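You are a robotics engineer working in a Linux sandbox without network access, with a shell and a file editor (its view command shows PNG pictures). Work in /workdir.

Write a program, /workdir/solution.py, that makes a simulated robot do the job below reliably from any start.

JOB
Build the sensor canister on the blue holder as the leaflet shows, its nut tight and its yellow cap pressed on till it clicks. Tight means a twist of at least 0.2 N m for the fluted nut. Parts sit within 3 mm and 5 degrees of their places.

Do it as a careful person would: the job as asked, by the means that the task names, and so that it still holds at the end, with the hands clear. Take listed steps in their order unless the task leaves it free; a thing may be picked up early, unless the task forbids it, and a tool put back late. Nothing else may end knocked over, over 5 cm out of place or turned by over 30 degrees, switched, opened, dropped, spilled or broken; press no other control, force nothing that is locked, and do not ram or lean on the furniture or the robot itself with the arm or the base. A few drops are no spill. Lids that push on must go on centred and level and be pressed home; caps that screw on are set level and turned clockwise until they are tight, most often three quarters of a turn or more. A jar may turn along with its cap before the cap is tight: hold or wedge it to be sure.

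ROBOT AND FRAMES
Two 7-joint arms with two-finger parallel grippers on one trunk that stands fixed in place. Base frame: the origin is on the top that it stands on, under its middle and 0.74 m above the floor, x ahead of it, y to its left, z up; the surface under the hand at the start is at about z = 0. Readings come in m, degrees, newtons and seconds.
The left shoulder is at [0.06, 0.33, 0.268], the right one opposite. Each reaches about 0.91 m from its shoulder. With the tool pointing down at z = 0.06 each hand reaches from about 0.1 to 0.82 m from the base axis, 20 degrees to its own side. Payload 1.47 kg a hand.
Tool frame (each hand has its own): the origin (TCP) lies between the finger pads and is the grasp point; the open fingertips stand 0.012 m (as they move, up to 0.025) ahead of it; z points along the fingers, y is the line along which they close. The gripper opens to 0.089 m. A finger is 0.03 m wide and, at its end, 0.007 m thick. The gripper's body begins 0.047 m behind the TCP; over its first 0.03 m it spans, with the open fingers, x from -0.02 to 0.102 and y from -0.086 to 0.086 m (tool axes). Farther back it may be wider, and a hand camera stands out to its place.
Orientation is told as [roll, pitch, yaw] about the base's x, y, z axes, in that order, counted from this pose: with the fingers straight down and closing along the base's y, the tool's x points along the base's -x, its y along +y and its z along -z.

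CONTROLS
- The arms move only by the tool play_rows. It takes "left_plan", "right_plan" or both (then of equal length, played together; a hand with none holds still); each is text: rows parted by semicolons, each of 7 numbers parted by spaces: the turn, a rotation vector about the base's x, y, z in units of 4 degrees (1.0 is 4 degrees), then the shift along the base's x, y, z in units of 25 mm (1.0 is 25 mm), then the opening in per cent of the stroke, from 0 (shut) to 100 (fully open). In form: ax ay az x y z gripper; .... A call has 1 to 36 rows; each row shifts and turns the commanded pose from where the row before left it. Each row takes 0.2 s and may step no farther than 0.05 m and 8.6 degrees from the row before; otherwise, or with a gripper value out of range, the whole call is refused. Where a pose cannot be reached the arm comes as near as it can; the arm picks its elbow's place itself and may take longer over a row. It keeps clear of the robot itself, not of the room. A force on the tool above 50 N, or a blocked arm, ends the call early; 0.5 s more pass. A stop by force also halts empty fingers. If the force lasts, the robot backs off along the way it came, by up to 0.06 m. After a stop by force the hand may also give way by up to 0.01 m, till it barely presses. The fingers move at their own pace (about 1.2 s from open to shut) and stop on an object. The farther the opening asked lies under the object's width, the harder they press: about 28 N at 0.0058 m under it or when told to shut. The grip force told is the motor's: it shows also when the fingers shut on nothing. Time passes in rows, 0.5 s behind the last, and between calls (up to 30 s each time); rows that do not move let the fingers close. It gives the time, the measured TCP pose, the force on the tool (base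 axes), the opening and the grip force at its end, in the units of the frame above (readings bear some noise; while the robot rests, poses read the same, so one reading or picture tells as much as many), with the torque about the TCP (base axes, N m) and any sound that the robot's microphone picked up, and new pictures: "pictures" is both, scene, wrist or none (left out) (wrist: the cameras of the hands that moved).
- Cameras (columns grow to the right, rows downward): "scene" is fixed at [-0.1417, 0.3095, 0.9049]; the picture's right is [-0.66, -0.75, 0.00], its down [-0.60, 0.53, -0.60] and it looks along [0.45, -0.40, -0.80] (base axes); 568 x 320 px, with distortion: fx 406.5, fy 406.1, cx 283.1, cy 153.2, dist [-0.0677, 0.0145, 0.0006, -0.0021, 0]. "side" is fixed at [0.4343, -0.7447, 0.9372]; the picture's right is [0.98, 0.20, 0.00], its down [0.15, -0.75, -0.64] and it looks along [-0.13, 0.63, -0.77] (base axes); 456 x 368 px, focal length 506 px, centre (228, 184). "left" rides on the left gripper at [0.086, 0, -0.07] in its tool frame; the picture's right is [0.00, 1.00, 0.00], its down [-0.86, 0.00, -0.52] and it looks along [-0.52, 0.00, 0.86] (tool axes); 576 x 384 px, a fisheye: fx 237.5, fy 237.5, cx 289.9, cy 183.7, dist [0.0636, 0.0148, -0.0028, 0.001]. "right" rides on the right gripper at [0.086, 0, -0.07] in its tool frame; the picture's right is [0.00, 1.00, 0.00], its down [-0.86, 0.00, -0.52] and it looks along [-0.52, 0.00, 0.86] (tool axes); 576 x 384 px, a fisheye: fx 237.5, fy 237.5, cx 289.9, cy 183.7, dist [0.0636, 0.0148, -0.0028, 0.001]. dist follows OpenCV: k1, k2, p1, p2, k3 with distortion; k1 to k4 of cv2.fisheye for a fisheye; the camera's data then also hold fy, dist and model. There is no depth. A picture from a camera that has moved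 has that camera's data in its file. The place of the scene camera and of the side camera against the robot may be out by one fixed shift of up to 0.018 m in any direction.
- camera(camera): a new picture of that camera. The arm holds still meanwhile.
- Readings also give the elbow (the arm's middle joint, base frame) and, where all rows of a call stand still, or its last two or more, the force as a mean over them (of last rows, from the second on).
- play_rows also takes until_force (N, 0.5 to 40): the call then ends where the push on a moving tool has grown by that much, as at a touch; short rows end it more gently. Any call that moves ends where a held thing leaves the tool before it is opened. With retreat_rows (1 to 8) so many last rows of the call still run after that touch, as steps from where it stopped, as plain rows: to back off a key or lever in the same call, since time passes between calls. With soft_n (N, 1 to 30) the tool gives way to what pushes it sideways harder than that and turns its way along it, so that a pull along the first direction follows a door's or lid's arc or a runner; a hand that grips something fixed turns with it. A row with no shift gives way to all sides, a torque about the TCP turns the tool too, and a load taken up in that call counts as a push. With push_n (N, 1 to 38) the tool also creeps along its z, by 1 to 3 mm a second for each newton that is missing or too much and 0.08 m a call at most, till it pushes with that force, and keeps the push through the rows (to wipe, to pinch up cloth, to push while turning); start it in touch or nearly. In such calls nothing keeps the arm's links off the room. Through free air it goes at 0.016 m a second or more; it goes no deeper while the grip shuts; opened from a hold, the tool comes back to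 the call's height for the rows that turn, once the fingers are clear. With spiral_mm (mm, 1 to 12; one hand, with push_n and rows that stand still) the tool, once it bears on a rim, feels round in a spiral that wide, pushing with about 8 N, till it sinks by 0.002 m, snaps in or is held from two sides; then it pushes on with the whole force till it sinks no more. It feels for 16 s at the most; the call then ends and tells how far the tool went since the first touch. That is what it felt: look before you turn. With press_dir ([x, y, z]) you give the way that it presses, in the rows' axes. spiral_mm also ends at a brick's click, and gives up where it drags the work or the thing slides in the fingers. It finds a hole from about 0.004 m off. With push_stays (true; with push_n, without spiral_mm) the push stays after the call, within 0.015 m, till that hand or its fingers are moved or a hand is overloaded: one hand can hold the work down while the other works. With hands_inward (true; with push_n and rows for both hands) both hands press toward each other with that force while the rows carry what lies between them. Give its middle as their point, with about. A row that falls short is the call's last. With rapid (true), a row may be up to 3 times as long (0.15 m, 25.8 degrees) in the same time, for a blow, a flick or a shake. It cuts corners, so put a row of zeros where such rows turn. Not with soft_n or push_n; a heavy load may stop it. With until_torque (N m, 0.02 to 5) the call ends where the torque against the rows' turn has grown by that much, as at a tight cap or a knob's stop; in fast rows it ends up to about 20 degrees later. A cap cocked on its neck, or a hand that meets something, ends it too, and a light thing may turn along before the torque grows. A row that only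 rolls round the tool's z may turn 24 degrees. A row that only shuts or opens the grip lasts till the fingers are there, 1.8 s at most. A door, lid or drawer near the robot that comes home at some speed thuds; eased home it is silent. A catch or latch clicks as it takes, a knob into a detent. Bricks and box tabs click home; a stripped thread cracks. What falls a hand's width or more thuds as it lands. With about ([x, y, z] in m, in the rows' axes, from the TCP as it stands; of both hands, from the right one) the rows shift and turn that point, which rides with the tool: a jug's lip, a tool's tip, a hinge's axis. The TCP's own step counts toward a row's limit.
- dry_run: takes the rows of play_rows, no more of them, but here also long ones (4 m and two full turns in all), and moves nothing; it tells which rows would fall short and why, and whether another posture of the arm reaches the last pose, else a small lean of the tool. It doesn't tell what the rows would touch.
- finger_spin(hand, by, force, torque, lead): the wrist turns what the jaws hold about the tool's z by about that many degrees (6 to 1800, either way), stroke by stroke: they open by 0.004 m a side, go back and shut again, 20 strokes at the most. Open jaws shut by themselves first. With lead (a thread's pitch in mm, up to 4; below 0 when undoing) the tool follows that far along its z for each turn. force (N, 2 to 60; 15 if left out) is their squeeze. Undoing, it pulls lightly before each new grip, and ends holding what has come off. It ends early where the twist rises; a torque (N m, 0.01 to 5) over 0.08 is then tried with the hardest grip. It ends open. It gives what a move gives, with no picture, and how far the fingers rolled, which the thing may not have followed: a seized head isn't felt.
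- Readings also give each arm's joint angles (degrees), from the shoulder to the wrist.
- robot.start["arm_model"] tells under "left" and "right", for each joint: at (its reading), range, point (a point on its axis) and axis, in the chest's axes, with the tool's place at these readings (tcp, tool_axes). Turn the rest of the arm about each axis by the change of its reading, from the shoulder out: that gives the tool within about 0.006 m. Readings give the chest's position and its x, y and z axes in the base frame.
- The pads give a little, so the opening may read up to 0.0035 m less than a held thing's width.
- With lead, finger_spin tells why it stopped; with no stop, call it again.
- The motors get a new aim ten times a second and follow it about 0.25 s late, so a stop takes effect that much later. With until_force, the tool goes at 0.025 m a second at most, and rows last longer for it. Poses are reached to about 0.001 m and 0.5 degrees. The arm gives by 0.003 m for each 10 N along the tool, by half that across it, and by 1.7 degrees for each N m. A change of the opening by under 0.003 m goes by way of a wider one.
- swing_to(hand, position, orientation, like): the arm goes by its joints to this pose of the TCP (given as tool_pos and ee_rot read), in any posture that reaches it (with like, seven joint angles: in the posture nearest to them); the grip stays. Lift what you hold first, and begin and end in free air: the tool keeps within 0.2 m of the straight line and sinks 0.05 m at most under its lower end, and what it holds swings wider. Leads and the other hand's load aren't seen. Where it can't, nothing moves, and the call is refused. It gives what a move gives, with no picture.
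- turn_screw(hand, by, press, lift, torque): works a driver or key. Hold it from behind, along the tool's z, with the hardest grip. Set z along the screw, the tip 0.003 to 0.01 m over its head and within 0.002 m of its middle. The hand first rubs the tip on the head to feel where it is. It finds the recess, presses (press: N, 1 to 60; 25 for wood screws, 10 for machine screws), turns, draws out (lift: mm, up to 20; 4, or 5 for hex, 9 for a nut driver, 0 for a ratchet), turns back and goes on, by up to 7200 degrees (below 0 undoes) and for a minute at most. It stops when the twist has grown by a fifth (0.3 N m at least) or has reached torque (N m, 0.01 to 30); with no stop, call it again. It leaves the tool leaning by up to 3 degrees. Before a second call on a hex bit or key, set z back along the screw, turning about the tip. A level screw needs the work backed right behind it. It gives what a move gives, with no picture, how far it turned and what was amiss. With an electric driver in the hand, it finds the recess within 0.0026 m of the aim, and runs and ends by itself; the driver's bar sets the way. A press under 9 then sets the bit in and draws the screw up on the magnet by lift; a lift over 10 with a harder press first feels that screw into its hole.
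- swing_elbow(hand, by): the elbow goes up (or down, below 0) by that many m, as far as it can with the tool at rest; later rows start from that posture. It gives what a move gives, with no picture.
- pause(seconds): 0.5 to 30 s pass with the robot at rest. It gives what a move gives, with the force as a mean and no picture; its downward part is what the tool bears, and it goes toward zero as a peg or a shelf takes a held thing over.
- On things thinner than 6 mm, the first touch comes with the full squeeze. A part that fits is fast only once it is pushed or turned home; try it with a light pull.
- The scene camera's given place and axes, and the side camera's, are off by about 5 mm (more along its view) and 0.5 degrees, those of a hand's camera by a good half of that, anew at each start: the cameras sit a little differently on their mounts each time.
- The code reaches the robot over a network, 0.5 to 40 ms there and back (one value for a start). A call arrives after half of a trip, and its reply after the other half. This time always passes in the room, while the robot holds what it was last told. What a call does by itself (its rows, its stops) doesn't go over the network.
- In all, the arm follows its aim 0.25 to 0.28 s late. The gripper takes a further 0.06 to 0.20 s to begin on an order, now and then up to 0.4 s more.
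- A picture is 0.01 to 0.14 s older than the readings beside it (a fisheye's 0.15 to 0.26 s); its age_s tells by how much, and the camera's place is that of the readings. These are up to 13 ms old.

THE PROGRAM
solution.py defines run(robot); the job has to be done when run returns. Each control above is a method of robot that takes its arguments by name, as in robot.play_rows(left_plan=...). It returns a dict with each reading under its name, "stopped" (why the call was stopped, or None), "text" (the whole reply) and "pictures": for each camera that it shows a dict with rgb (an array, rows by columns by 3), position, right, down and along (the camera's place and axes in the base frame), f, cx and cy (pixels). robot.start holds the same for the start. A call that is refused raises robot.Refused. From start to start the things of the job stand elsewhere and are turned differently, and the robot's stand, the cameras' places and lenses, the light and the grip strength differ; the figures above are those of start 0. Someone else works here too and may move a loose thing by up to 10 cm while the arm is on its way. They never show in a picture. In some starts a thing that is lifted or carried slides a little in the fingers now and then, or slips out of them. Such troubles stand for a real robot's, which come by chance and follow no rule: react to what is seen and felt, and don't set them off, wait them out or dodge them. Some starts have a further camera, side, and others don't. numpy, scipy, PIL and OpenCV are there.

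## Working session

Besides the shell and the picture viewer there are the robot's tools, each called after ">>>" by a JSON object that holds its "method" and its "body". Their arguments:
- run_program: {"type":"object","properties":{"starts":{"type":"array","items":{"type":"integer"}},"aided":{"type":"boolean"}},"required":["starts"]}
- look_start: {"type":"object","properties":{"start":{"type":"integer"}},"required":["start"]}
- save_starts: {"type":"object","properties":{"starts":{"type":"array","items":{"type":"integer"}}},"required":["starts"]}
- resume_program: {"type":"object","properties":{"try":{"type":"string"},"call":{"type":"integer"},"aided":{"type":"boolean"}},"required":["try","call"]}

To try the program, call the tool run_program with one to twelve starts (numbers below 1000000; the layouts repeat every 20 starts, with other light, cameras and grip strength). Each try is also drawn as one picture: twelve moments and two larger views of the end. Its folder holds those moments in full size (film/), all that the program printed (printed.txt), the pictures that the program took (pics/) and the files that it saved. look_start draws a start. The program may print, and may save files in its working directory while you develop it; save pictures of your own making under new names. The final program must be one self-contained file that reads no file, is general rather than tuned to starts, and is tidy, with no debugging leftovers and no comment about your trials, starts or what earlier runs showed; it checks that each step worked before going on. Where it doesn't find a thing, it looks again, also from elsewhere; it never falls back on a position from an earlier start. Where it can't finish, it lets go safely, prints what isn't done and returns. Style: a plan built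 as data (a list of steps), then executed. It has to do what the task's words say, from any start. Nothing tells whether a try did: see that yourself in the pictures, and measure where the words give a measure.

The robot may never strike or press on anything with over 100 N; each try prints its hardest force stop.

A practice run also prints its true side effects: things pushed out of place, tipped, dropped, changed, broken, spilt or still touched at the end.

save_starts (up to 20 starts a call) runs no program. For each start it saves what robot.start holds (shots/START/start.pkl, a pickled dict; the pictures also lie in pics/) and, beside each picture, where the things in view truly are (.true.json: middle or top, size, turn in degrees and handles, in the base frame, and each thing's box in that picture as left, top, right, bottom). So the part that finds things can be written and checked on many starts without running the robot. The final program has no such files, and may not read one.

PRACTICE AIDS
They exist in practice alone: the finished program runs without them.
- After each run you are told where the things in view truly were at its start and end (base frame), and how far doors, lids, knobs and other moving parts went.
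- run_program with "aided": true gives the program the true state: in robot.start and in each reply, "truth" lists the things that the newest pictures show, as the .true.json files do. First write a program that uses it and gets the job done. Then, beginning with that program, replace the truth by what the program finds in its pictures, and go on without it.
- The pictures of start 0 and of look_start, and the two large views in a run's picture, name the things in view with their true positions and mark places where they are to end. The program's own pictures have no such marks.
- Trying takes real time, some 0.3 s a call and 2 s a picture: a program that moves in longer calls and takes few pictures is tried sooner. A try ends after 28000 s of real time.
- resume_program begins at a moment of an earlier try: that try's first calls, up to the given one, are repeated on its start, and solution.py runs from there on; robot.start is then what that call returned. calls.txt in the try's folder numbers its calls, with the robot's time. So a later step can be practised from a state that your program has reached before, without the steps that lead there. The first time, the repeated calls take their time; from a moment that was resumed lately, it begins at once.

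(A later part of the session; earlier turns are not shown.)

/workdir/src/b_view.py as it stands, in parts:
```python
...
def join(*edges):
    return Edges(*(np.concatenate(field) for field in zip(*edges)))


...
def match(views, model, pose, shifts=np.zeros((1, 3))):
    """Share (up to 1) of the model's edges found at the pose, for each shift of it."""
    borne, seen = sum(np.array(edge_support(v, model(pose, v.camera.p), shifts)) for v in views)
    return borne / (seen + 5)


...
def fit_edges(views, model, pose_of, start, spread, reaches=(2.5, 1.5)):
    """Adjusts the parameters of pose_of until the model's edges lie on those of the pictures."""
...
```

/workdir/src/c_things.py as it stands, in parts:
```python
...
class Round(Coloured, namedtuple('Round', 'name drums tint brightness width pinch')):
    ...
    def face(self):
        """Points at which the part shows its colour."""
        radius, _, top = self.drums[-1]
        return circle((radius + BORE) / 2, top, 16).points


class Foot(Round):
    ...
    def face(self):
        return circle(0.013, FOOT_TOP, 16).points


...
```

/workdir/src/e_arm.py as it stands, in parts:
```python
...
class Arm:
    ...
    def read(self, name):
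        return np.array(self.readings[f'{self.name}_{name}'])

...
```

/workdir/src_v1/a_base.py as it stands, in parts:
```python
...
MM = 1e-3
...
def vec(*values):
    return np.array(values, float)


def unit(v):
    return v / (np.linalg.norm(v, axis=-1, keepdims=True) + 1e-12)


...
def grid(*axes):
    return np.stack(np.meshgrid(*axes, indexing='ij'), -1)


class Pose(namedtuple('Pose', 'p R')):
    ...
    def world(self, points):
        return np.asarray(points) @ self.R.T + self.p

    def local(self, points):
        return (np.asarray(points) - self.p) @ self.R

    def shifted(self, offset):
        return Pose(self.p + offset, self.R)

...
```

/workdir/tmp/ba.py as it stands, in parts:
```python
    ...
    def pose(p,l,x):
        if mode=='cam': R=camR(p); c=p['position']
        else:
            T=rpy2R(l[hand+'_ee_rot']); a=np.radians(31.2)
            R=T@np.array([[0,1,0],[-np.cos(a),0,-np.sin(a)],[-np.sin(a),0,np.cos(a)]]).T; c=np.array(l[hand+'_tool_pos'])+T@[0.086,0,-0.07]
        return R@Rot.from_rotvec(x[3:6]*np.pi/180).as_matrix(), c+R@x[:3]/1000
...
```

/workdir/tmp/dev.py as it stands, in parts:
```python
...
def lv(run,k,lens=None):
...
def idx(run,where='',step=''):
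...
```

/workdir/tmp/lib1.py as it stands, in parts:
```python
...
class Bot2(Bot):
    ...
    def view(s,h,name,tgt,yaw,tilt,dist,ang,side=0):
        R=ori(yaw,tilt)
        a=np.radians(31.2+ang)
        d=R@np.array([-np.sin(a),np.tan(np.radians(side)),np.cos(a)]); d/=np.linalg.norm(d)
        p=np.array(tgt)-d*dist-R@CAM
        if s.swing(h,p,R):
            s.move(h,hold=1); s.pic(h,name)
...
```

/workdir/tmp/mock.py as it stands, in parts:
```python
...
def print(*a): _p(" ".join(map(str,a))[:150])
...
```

View /workdir/tmp/v.png

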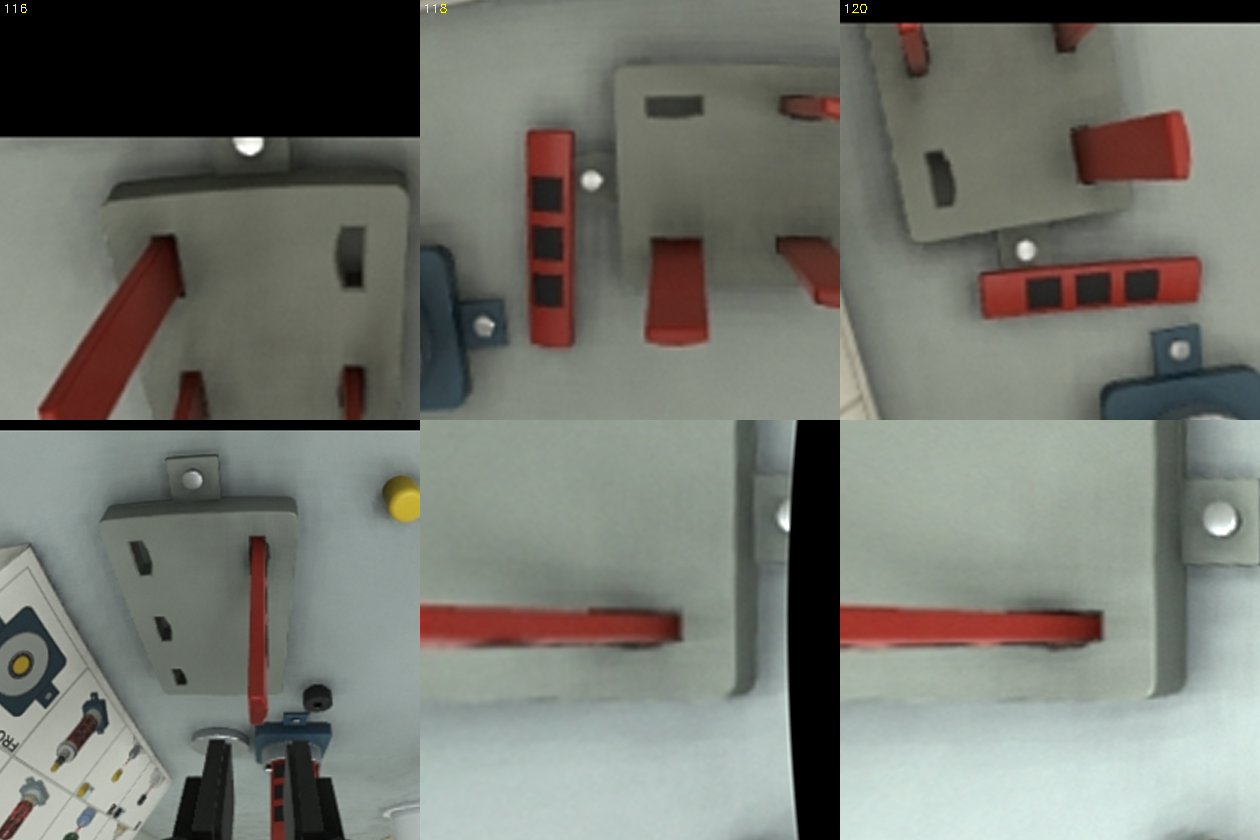

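```bash
cd /workdir
grep -h "fingers rolled" runs/019_start*/log.txt | sed 's/.*fingers rolled/rolled/' | cut -c1-150
cat > tmp/t1.py <<'E'
exec(open('/workdir/tmp/dev.py').read())
import collections
R=collections.defaultdict(list)
def fit_load(view, kind, held, lam):
    tool=view.tool
    steps=np.arange(-7,7.1,0.5)
    sl=grid(steps,[-0.5,0,0.5],steps).reshape(-1,3)
    pen=lam*np.minimum(np.abs(sl[:,0])+0.3*np.abs(sl[:,2]),np.abs(sl[:,2])+0.3*np.abs(sl[:,0]))+0.01*(-sl[:,2]).clip(0)
    sc=match([view],kind.edges,held,sl*MM@tool.R.T)
    b=(sc-pen).argmax(); s=sl[b]; pose=held.shifted(tool.R@s*MM)
    sight=unit(tool.local(pose.world(kind.face()).mean(0))-view.lens.mount.p); across=vec(sight[2],0,-sight[0])
    def pose_of(x): return pose.shifted(tool.R@(across*x[0]+vec(0,x[1],0))*MM)
    x=fit_edges([view],kind.edges,pose_of,np.zeros(2),vec(2,1),(1.5,1.5))
    return pose_of(x),sc[b]
runs=[f'015_start{n}' for n in (0,1,2,3,9,13)]+[f'019_start{n}' for n in (2,13,24,26,27,28)]
slid={('019_start2',153),('019_start13',46),('019_start27',76)}
for run in runs:
  for k in idx(run,'bring_over_rod'):
    v=lv(run,k)
    if not v.kind: continue
    for lam in (0.0,0.015,0.04):
      if (run,k) in slid:
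        p,sc=fit_load(v,v.kind,v.held,lam); print(run,k,lam,(p.p-v.held.p)@v.tool.R*1000,round(sc,2)); continue
      for sl in ((0,0,0),(0,0,3),(3.3,0,0),(-3.3,0,0)):
        p,sc=fit_load(v,v.kind,v.held.shifted(-v.tool.R@vec(*sl)*MM),lam)
        R[v.kind.name,lam,sl].append(np.r_[((p.p-v.held.p)@v.tool.R*1000)[0],sc])
for n in dict.fromkeys(k[0] for k in R):
  for lam in (0.0,0.015,0.04):
    print(n.ljust(13),lam,len(R[n,lam,(0,0,0)]),' | '.join('%5.2f %4.2f max %3.1f'%(x[:,0].mean(),x[:,0].std(),np.abs(x[:,0]).max()) for k,x in R.items() if k[:2]==(n,lam) for x in [np.array(x)]),'min score %.2f'%min(r[1] for r in R[n,lam,(0,0,0)]))
E
python tmp/t1.py
```

```text
rolled: 163.0 strokes: 5 stopped: the twist at the wrist rose to the torque asked for
rolled: 188.0 strokes: 4 stopped: it turns too hard, or the strokes slip, at about 0.30 N m
rolled: 163.0 strokes: 4 stopped: the twist at the wrist rose to the torque asked for
019_start2 153 0.0 [-2.56  0.12  5.44] 0.77
019_start2 153 0.015 [0.03 0.14 3.03] 0.74
019_start2 153 0.04 [0.03 0.14 3.03] 0.74
019_start13 46 0.0 [-0.7   0.05  3.81] 0.76
019_start13 46 0.015 [-0.23  0.    3.27] 0.76
019_start13 46 0.04 [-0.23  0.    3.27] 0.76
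019_start27 76 0.0 [-1.55 -0.06 -1.55] 0.58
019_start27 76 0.015 [-3.14 -0.01 -0.15] 0.56
019_start27 76 0.04 [-3.14 -0.01 -0.15] 0.56
ballast disc  0.0 23 -1.00 0.91 max 4.7 | -0.94 1.00 max 4.7 | -1.01 0.90 max 3.7 | -1.07 0.91 max 2.9 min score 0.68
ballast disc  0.015 23 -0.33 0.37 max 1.5 | -0.07 0.24 max 0.7 | -0.61 1.09 max 3.4 | -0.13 0.46 max 1.3 min score 0.68
ballast disc  0.04 23 -0.27 0.33 max 1.5 | -0.07 0.13 max 0.3 | -0.66 1.30 max 3.4 | -0.06 0.45 max 1.3 min score 0.68
spacer        0.0 10 -0.93 1.45 max 5.0 | -0.30 0.81 max 1.4 | -1.35 1.62 max 5.4 | -0.89 1.10 max 3.1 min score 0.47
spacer        0.015 10 -0.13 0.25 max 0.5 |  0.38 1.02 max 3.4 | -0.83 1.30 max 3.5 | -0.27 0.35 max 0.8 min score 0.47
spacer        0.04 10 -0.13 0.25 max 0.5 |  0.41 1.02 max 3.4 | -0.78 1.29 max 3.5 | -0.19 0.26 max 0.6 min score 0.47
battery       0.0 8 -0.72 1.08 max 3.0 | -0.72 1.08 max 3.0 | -1.07 0.96 max 2.9 | -0.84 1.24 max 3.8 min score 0.73
battery       0.015 8 -0.26 0.27 max 0.9 |  0.03 0.20 max 0.5 | -0.52 1.14 max 3.4 | -0.04 0.38 max 0.8 min score 0.70
battery       0.04 8 -0.26 0.27 max 0.9 | -0.04 0.15 max 0.3 | -0.58 1.10 max 3.4 | -0.11 0.29 max 0.8 min score 0.70
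logger board  0.0 9 -0.42 1.35 max 2.9 |  0.57 2.08 max 3.9 | -1.20 2.10 max 6.0 | -0.37 1.21 max 3.0 min score 0.61
logger board  0.015 9 -0.06 0.34 max 0.7 |  1.10 1.31 max 3.1 | -0.63 1.34 max 3.2 |  0.10 0.41 max 0.8 min score 0.61
logger board  0.04 9 -0.02 0.29 max 0.5 |  1.35 1.46 max 3.1 | -0.63 1.34 max 3.2 |  0.01 0.36 max 0.8 min score 0.61
lid           0.0 3  0.16 0.53 max 0.6 |  0.16 0.53 max 0.6 |  0.12 0.71 max 0.9 |  0.05 0.68 max 1.0 min score 0.58
lid           0.015 3 -0.01 0.49 max 0.6 |  0.30 0.34 max 0.6 | -0.21 0.23 max 0.5 | -0.17 0.40 max 0.7 min score 0.58
lid           0.04 3 -0.15 0.32 max 0.6 |  0.13 0.34 max 0.6 | -0.28 0.32 max 0.7 | -0.17 0.40 max 0.7 min score 0.58
nut           0.0 3 -7.09 0.11 max 7.2 | -4.94 0.68 max 5.8 | -8.20 0.71 max 9.1 | -3.39 0.22 max 3.7 min score 0.72
nut           0.015 3 -2.49 2.97 max 6.6 |  2.03 1.43 max 3.4 | -5.05 1.48 max 6.8 |  0.03 0.54 max 0.7 min score 0.64
nut           0.04 3  0.04 0.52 max 0.7 |  2.03 1.43 max 3.4 | -3.17 0.18 max 3.4 |  0.03 0.54 max 0.7 min score 0.59
cap           0.0 3 -5.02 1.84 max 7.0 | -3.22 0.47 max 3.7 | -4.83 0.95 max 5.6 | -3.22 0.80 max 4.1 min score 0.40
cap           0.015 3 -0.77 1.00 max 2.1 | -0.62 1.07 max 2.1 | -3.41 0.21 max 3.6 | -0.58 0.54 max 1.1 min score 0.38
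cap           0.04 3 -0.12 0.30 max 0.5 |  0.03 0.18 max 0.3 | -3.41 0.21 max 3.6 | -0.15 0.21 max 0.3 min score 0.32
```

```bash
cd /workdir; ls -la . src tmp | head -100; wc -l src/*.py; cat build.sh
```

```text
.:
total 124
drwxr-xr-x  9 agent agent  4096 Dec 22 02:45 .
drwxr-xr-x 22 root  root   4096 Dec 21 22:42 ..
-rwxr-xr-x  1 agent agent   240 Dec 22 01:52 build.sh
drwxr-xr-x  2 agent agent  4096 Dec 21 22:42 pics
drwxr-xr-x 50 agent agent  4096 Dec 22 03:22 runs
drwxr-xr-x 22 agent agent  4096 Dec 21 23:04 shots
-rw-r--r--  1 agent agent 75662 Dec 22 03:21 solution.py
drwxr-xr-x  2 agent agent  4096 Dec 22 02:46 src
drwxr-xr-x  2 agent agent  4096 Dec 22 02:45 src_v1
drwxr-xr-x  3 agent agent  4096 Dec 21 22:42 start0
drwxr-xr-x  2 agent agent  4096 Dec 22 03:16 tmp

src:
total 92
drwxr-xr-x 2 agent agent  4096 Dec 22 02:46 .
drwxr-xr-x 9 agent agent  4096 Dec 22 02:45 ..
-rw-r--r-- 1 agent agent  3488 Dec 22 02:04 a_base.py
-rw-r--r-- 1 agent agent  8200 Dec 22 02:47 b_view.py
-rw-r--r-- 1 agent agent  8774 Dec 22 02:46 c_things.py
-rw-r--r-- 1 agent agent  9346 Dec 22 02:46 d_find.py
-rw-r--r-- 1 agent agent  7650 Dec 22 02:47 e_arm.py
-rw-r--r-- 1 agent agent  2280 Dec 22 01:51 f_space.py
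-rw-r--r-- 1 agent agent  3808 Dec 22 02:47 g_scene.py
-rw-r--r-- 1 agent agent 10642 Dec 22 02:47 h_pilot.py
-rw-r--r-- 1 agent agent 15424 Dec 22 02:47 i_job.py

tmp:
total 34404
drwxr-xr-x 2 agent agent     4096 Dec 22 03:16 .
drwxr-xr-x 9 agent agent     4096 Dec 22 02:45 ..
-rw-r--r-- 1 agent agent      683 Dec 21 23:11 a.py
-rw-r--r-- 1 agent agent  2864843 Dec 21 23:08 all_left_0.png
-rw-r--r-- 1 agent agent  2970403 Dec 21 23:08 all_left_10.png
-rw-r--r-- 1 agent agent  2518089 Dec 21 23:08 all_scene_0.png
-rw-r--r-- 1 agent agent  2500419 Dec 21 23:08 all_scene_10.png
-rw-r--r-- 1 agent agent      327 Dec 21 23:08 b.py
-rw-r--r-- 1 agent agent     2952 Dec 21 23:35 ba.py
-rw-r--r-- 1 agent agent      405 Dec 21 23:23 c.py
-rw-r--r-- 1 agent agent     2789 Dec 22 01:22 cal0.pkl
-rw-r--r-- 1 agent agent     2789 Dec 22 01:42 cal1.pkl
-rw-r--r-- 1 agent agent     2471 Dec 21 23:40 cam0.py
-rw-r--r-- 1 agent agent      755 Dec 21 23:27 crop.py
-rw-r--r-- 1 agent agent     4184 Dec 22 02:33 dev.py
-rw-r--r-- 1 agent agent     1665 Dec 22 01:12 exp.py
-rw-r--r-- 1 agent agent     3698 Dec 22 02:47 hooks.py
-rw-r--r-- 1 agent agent     1242 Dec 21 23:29 kin.py
-rw-r--r-- 1 agent agent      729 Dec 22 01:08 lay.py
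-rwxr-xr-x 1 agent agent      380 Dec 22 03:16 lg.sh
-rw-r--r-- 1 agent agent     1669 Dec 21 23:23 lib0.py
-rw-r--r-- 1 agent agent     1436 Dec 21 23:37 lib1.py
-rw-r--r-- 1 agent agent     1036 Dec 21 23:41 lib2.py
-rw-r--r-- 1 agent agent     1716 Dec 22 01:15 load.txt
-rw-r--r-- 1 agent agent     1077 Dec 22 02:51 m1.txt
-rw-r--r-- 1 agent agent     1136 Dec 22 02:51 m2.txt
-rw-r--r-- 1 agent agent     1753 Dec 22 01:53 mkscenes.py
-rw-r--r-- 1 agent agent     3430 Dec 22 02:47 mock.py
-rw-r--r-- 1 agent agent      393 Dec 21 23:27 mont.py
-rw-r--r-- 1 agent agent     1227 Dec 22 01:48 pole_exp.py
-rw-r--r-- 1 agent agent     2352 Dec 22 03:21 probe1.py
-rw-r--r-- 1 agent agent 22588545 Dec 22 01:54 scenes.pkl
-rw-r--r-- 1 agent agent      324 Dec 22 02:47 sub.py
-rw-r--r-- 1 agent agent     1214 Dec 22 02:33 t.py
-rw-r--r-- 1 agent agent     1723 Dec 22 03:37 t1.py
-rw-r--r-- 1 agent agent   885274 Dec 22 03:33 v.png
-rw-r--r-- 1 agent agent   760074 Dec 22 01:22 v1.png
  126 src/a_base.py
  184 src/b_view.py
  187 src/c_things.py
  186 src/d_find.py
  160 src/e_arm.py
   54 src/f_space.py
   71 src/g_scene.py
  210 src/h_pilot.py
  330 src/i_job.py
 1508 total
#!/bin/bash
# ./build.sh [dev [extra.py]]
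cd /workdir
if [ "$1" = dev ]; then cat src/*.py tmp/hooks.py $2 > solution.py; else cat src/*.py > solution.py; fi
python -c "import ast;ast.parse(open('solution.py').read())" && wc -l solution.py
```

```bash
cd /workdir; cat src/a_base.py src/b_view.py
```

```text
"""Builds the sensor canister on its holder with two arms and their hand cameras.

Lengths are in metres and angles in degrees unless a name says otherwise.
"""
from collections import namedtuple
from copy import copy
from functools import lru_cache
from itertools import product

import cv2
import numpy as np
from scipy import ndimage
from scipy.optimize import least_squares
from scipy.spatial.transform import Rotation

cv2.setNumThreads(1)

MM = 1e-3
UP = np.array([0.0, 0.0, 1.0])
FINGERS_DOWN = np.diag([-1.0, 1.0, -1.0])


class Trouble(Exception):
    """A step cannot be finished."""


# ---------------------------------------------------------------- geometry

def vec(*values):
    return np.array(values, float)


def unit(v):
    return v / (np.linalg.norm(v, axis=-1, keepdims=True) + 1e-12)


def turn(rotvec):
    return cv2.Rodrigues(np.radians(np.asarray(rotvec, float)))[0]


def turn_between(a, b):
    """Rotation vector that takes orientation a to b."""
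    return Rotation.from_matrix(b @ a.T).as_rotvec(degrees=True)


def about_z(angle):
    return turn([0, 0, angle])


def attitude(yaw, tilt=0.0):
    """Tool orientation; a positive tilt lifts the camera's side."""
    return about_z(yaw) @ turn([0, tilt, 0]) @ FINGERS_DOWN


def wrap(angle, period=360.0):
    return (angle + period / 2) % period - period / 2


def bearing(v):
    return np.degrees(np.arctan2(v[1], v[0]))


def flat_distance(a, b):
    return np.linalg.norm((np.asarray(a) - b)[..., :2], axis=-1)


def grid(*axes):
    return np.stack(np.meshgrid(*axes, indexing='ij'), -1)


class Pose(namedtuple('Pose', 'p R')):
    """Place and orientation of a frame."""

    @staticmethod
    def upright(x, y, z=0.0, yaw=0.0):
        return Pose(vec(x, y, z), about_z(yaw))

    @property
    def yaw(self):
        return bearing(self.R[:, 0])

    def world(self, points):
        return np.asarray(points) @ self.R.T + self.p

    def local(self, points):
        return (np.asarray(points) - self.p) @ self.R

    def shifted(self, offset):
        return Pose(self.p + offset, self.R)

    def inverse(self):
        return Pose(-self.p @ self.R, self.R.T)

    def __matmul__(self, other):
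        return Pose(self.world(other.p), self.R @ other.R)


# ---------------------------------------------------------------- the hand's shape

def tip_reach(gap):
    """How far the fingertips stand ahead of the TCP at this opening."""
    return 0.0252 - 0.059 + np.sqrt(0.059 ** 2 - ((gap - 0.015) / 2) ** 2)


def hand_boxes(gap):
    """The hand as boxes (lowest corner, highest corner) in the tool frame."""
    g, tip = gap / 2 / MM, tip_reach(gap) / MM
    elbow = 57 + 0.75 * g
    finger = [(-15, g, tip - 41, 15, g + 7, tip),
              (-9, g, tip - 41, 9, g + 14, tip - 10),
              (-11, g - 2, tip - 56, 11, g + 24, tip - 38),
              (-9, 0, -75, 9, (g + 24 + elbow) / 2, tip - 52),
              (-9, 0, -85, 9, elbow, tip - 62)]
    other = [(x0, -y1, z0, x1, -y0, z1) for x0, y0, z0, x1, y1, z1 in finger]
    body = [(-29, -55, -85, 29, 55, -47),
            (-38, -55, -155, 38, 55, -85),
            (-61, -18, -126, -30, 18, -79),
            (30, -12, -135, 85, 12, -90),
            (76, -16, -77, 103, 16, -64),
            (71, -16, -104, 113, 16, -77)]
    return np.array(finger + other + body).reshape(-1, 2, 3) * MM


def box_corners(boxes):
    pick = grid(*[[0, 1]] * 3).reshape(8, 3)
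    return boxes[:, :1] + pick * (boxes[:, 1:] - boxes[:, :1])


# ---------------------------------------------------------------- pictures

CAMERA_MOUNT = Pose(vec(0.086, 0, -0.07), turn([0, -31.2, 0]) @ about_z(90))


class Lens:
    """A hand camera: its fisheye model and its mount, which calibration corrects."""

    def __init__(self, picture):
        self.focal = vec(picture['f'], picture['fy'])
        self.centre = vec(picture['cx'], picture['cy'])
        self.dist = np.asarray(picture['dist'], float)
        self.correct(np.zeros(6))

    def correct(self, error):
        self.error = np.array(error)
        self.mount = CAMERA_MOUNT @ Pose(self.error[:3] * MM, turn(self.error[3:]))

    def project(self, points):
        radial = np.hypot(points[..., 0], points[..., 1]) + 1e-9
        angle = np.minimum(np.arctan2(radial, points[..., 2]), 1.5)
        a2, k = angle * angle, self.dist
        scale = angle * (1 + a2 * (k[0] + a2 * (k[1] + a2 * (k[2] + a2 * k[3])))) / radial
        return points[..., :2] * scale[..., None] * self.focal + self.centre


def sample(image, uv, interpolation=cv2.INTER_LINEAR):
    """Values of the image at pixel places of any shape; zero outside it."""
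    flat = uv.reshape(-1, 2).astype(np.float32)
    padded = np.pad(flat, ((0, 256 - len(flat) % 256), (0, 0))).reshape(-1, 256, 2)
    values = cv2.remap(image, padded, None, interpolation)
    return values.reshape(-1, *image.shape[2:])[:len(flat)].reshape(uv.shape[:-1] + image.shape[2:])


class View:
    """One hand picture, scaled so that the table is white."""

    def __init__(self, lens, rgb, tool, gap):
        self.lens, self.tool, self.gap = lens, tool, gap
        self.image = cv2.GaussianBlur(rgb.astype(np.float32) + 12, (0, 0), 0.6)
        self.open = np.zeros(rgb.shape[:2], np.uint8)
        cv2.circle(self.open, tuple(int(c) for c in lens.centre), rgb.shape[1] // 2 - 8, 1, -1)
        self.open[:2] = self.open[-2:] = 0
        self.field = self.open.copy()
        for corners in box_corners(hand_boxes(gap))[:11]:
            self.hide(tool.world(corners), 7)
        table = grid(np.arange(0.1, 0.55, 0.01), np.arange(-0.55, 0.35, 0.01), [0.0]).reshape(-1, 3)
        table = sample(self.image, self.project(table[self.shows(table)]))
        self.image /= np.median(table if len(table) > 100 else self.image[self.open > 0], 0)

    @property
    def camera(self):
        return self.tool @ self.lens.mount

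    def project(self, points):
        return self.lens.project(self.camera.local(points))

    def unmasked(self):
        """The same view with the hand not masked."""
        twin = copy(self)
        twin.open = self.field.copy()
        return twin

    def without(self, blocks):
        """The same view with these convex blocks masked."""
        twin = copy(self)
        twin.open = self.open.copy()
        for points in blocks:
            twin.hide(points, 2)
        return twin

    def hide(self, points, margin=3):
        """Masks what the convex hull of these points covers."""
        hull = cv2.convexHull(self.project(points).reshape(-1, 2).round().astype(np.int32))
        cv2.fillConvexPoly(self.open, hull, 0)
        cv2.polylines(self.open, [hull], True, 0, 2 * margin)

    def shows(self, points):
        return sample(self.open, self.project(points), cv2.INTER_NEAREST) > 0

    def colours(self, points):
        """Logarithms of red, green and blue."""
        return np.log(sample(self.image, self.project(points)) + 1e-3)

    def edges_in_picture(self, points, tangents):
        """Pixel places of edge points, and normals that point to the right of the edges' run."""
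        uv = self.project(points)
        run = unit(self.project(points + 1e-4 * tangents) - uv)
        return uv, np.stack([-run[..., 1], run[..., 0]], -1)

    def contrast(self, uv, normals):
        """The colour step across edges, and the brightness there."""
        a, b = sample(self.image, uv + 0.75 * normals), sample(self.image, uv - 0.75 * normals)
        return np.sqrt(((a - b) ** 2).mean(-1)), (a + b).mean(-1) / 2 + 0.02


# ---------------------------------------------------------------- fitting edge models

Edges = namedtuple('Edges', 'points tangents weights')


def join(*edges):
    return Edges(*(np.concatenate(field) for field in zip(*edges)))


def line(a, b, count, weight=1.0):
    a, b = np.asarray(a, float), np.asarray(b, float)
    return Edges(np.linspace(a, b, count), np.tile(unit(b - a), (count, 1)), np.full(count, weight))


def circle(radius, z, count=36, weight=1.0):
    a = np.arange(count) * 2 * np.pi / count
    c, s, zero = np.cos(a), np.sin(a), np.zeros(count)
    return Edges(np.c_[radius * c, radius * s, zero + z], np.c_[-s, c, zero], zero + weight)


def moved(edges, pose):
    return Edges(pose.world(edges.points), edges.tangents @ pose.R.T, edges.weights)


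def edge_support(view, edges, shifts=np.zeros((1, 3)), faint=0.05):
    """For each shift of the model: the weight of edges that the picture bears out, and of those in view."""
    uv, normals = view.edges_in_picture(edges.points + shifts[:, None], edges.tangents)
    across, level = view.contrast(uv, normals)
    along, _ = view.contrast(uv, normals[..., ::-1] * (1, -1))
    weights = edges.weights * sample(view.open, uv, cv2.INTER_NEAREST)
    borne = (across ** 2 - along ** 2) / (across ** 2 + along ** 2 + (faint * level) ** 2)
    return (borne * weights).sum(1), weights.sum(1)


def match(views, model, pose, shifts=np.zeros((1, 3))):
    """Share (up to 1) of the model's edges found at the pose, for each shift of it."""
    borne, seen = sum(np.array(edge_support(v, model(pose, v.camera.p), shifts)) for v in views)
    return borne / (seen + 5)


def best_shift(views, model, pose, reach, step):
    steps = np.arange(-reach, reach + step / 2, step)
    shifts = grid(steps, steps, [0.0]).reshape(-1, 3)
    scores = match(views, model, pose, shifts)
    return pose.shifted(shifts[scores.argmax()]), scores.max()


def nearest_edges(view, edges, reach):
    """The strongest colour step within reach (pixels) of each edge point: place, normal, weight."""
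    uv, normals = view.edges_in_picture(edges.points, edges.tangents)
    offsets = np.arange(-reach - 0.5, reach + 0.51, 0.5)
    strength, level = view.contrast(uv[:, None] + offsets[:, None] * normals[:, None], normals[:, None])
    peak = (strength[:, 1:-1] >= strength[:, :-2]) & (strength[:, 1:-1] >= strength[:, 2:])
    rating = peak * np.sqrt(strength[:, 1:-1]) * np.exp(-0.5 * (offsets[1:-1] / reach) ** 2)
    rows, best = np.arange(len(uv)), rating.argmax(1) + 1
    before, top, after = (strength[rows, best + k] for k in (-1, 0, 1))
    offset = offsets[best] + 0.25 * np.clip((before - after) / (before - 2 * top + after - 1e-9), -2, 2)
    weights = edges.weights * (rating.max(1) > 0) * top ** 2 / (top ** 2 + (0.06 * level[rows, best]) ** 2)
    return uv + offset[:, None] * normals, normals, weights * sample(view.open, uv, cv2.INTER_NEAREST)


def fit_edges(views, model, pose_of, start, spread, reaches=(2.5, 1.5)):
    """Adjusts the parameters of pose_of until the model's edges lie on those of the pictures."""
    start = x = np.array(start, float)
    for reach in reaches:
        pose = pose_of(x)
        shapes = [model(pose, v.camera.p) for v in views]
        found = [nearest_edges(v, e, reach) for v, e in zip(views, shapes)]
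        points = [pose.local(e.points) for e in shapes]

        def misses(y):
            at = pose_of(y)
            return np.concatenate([((v.project(at.world(p)) - uv) * normals).sum(1) * weights
                                   for v, p, (uv, normals, weights) in zip(views, points, found)]
                                  + [0.3 * (y - start) / spread])

        x = least_squares(misses, x, loss='cauchy', f_scale=0.4, x_scale=spread, max_nfev=15).x
    pose_of(x)
    return x


def fit_upright(views, model, pose, turns=False, reaches=(2.5, 1.5)):
    """Refines the place (and yaw) of a thing that stands upright at a known height."""
    def pose_of(x):
        return Pose(pose.p + vec(x[0], x[1], 0) * MM, about_z(x[2] if turns else 0) @ pose.R)
    return pose_of(fit_edges(views, model, pose_of, np.zeros(3), vec(5, 5, 5), reaches))
```

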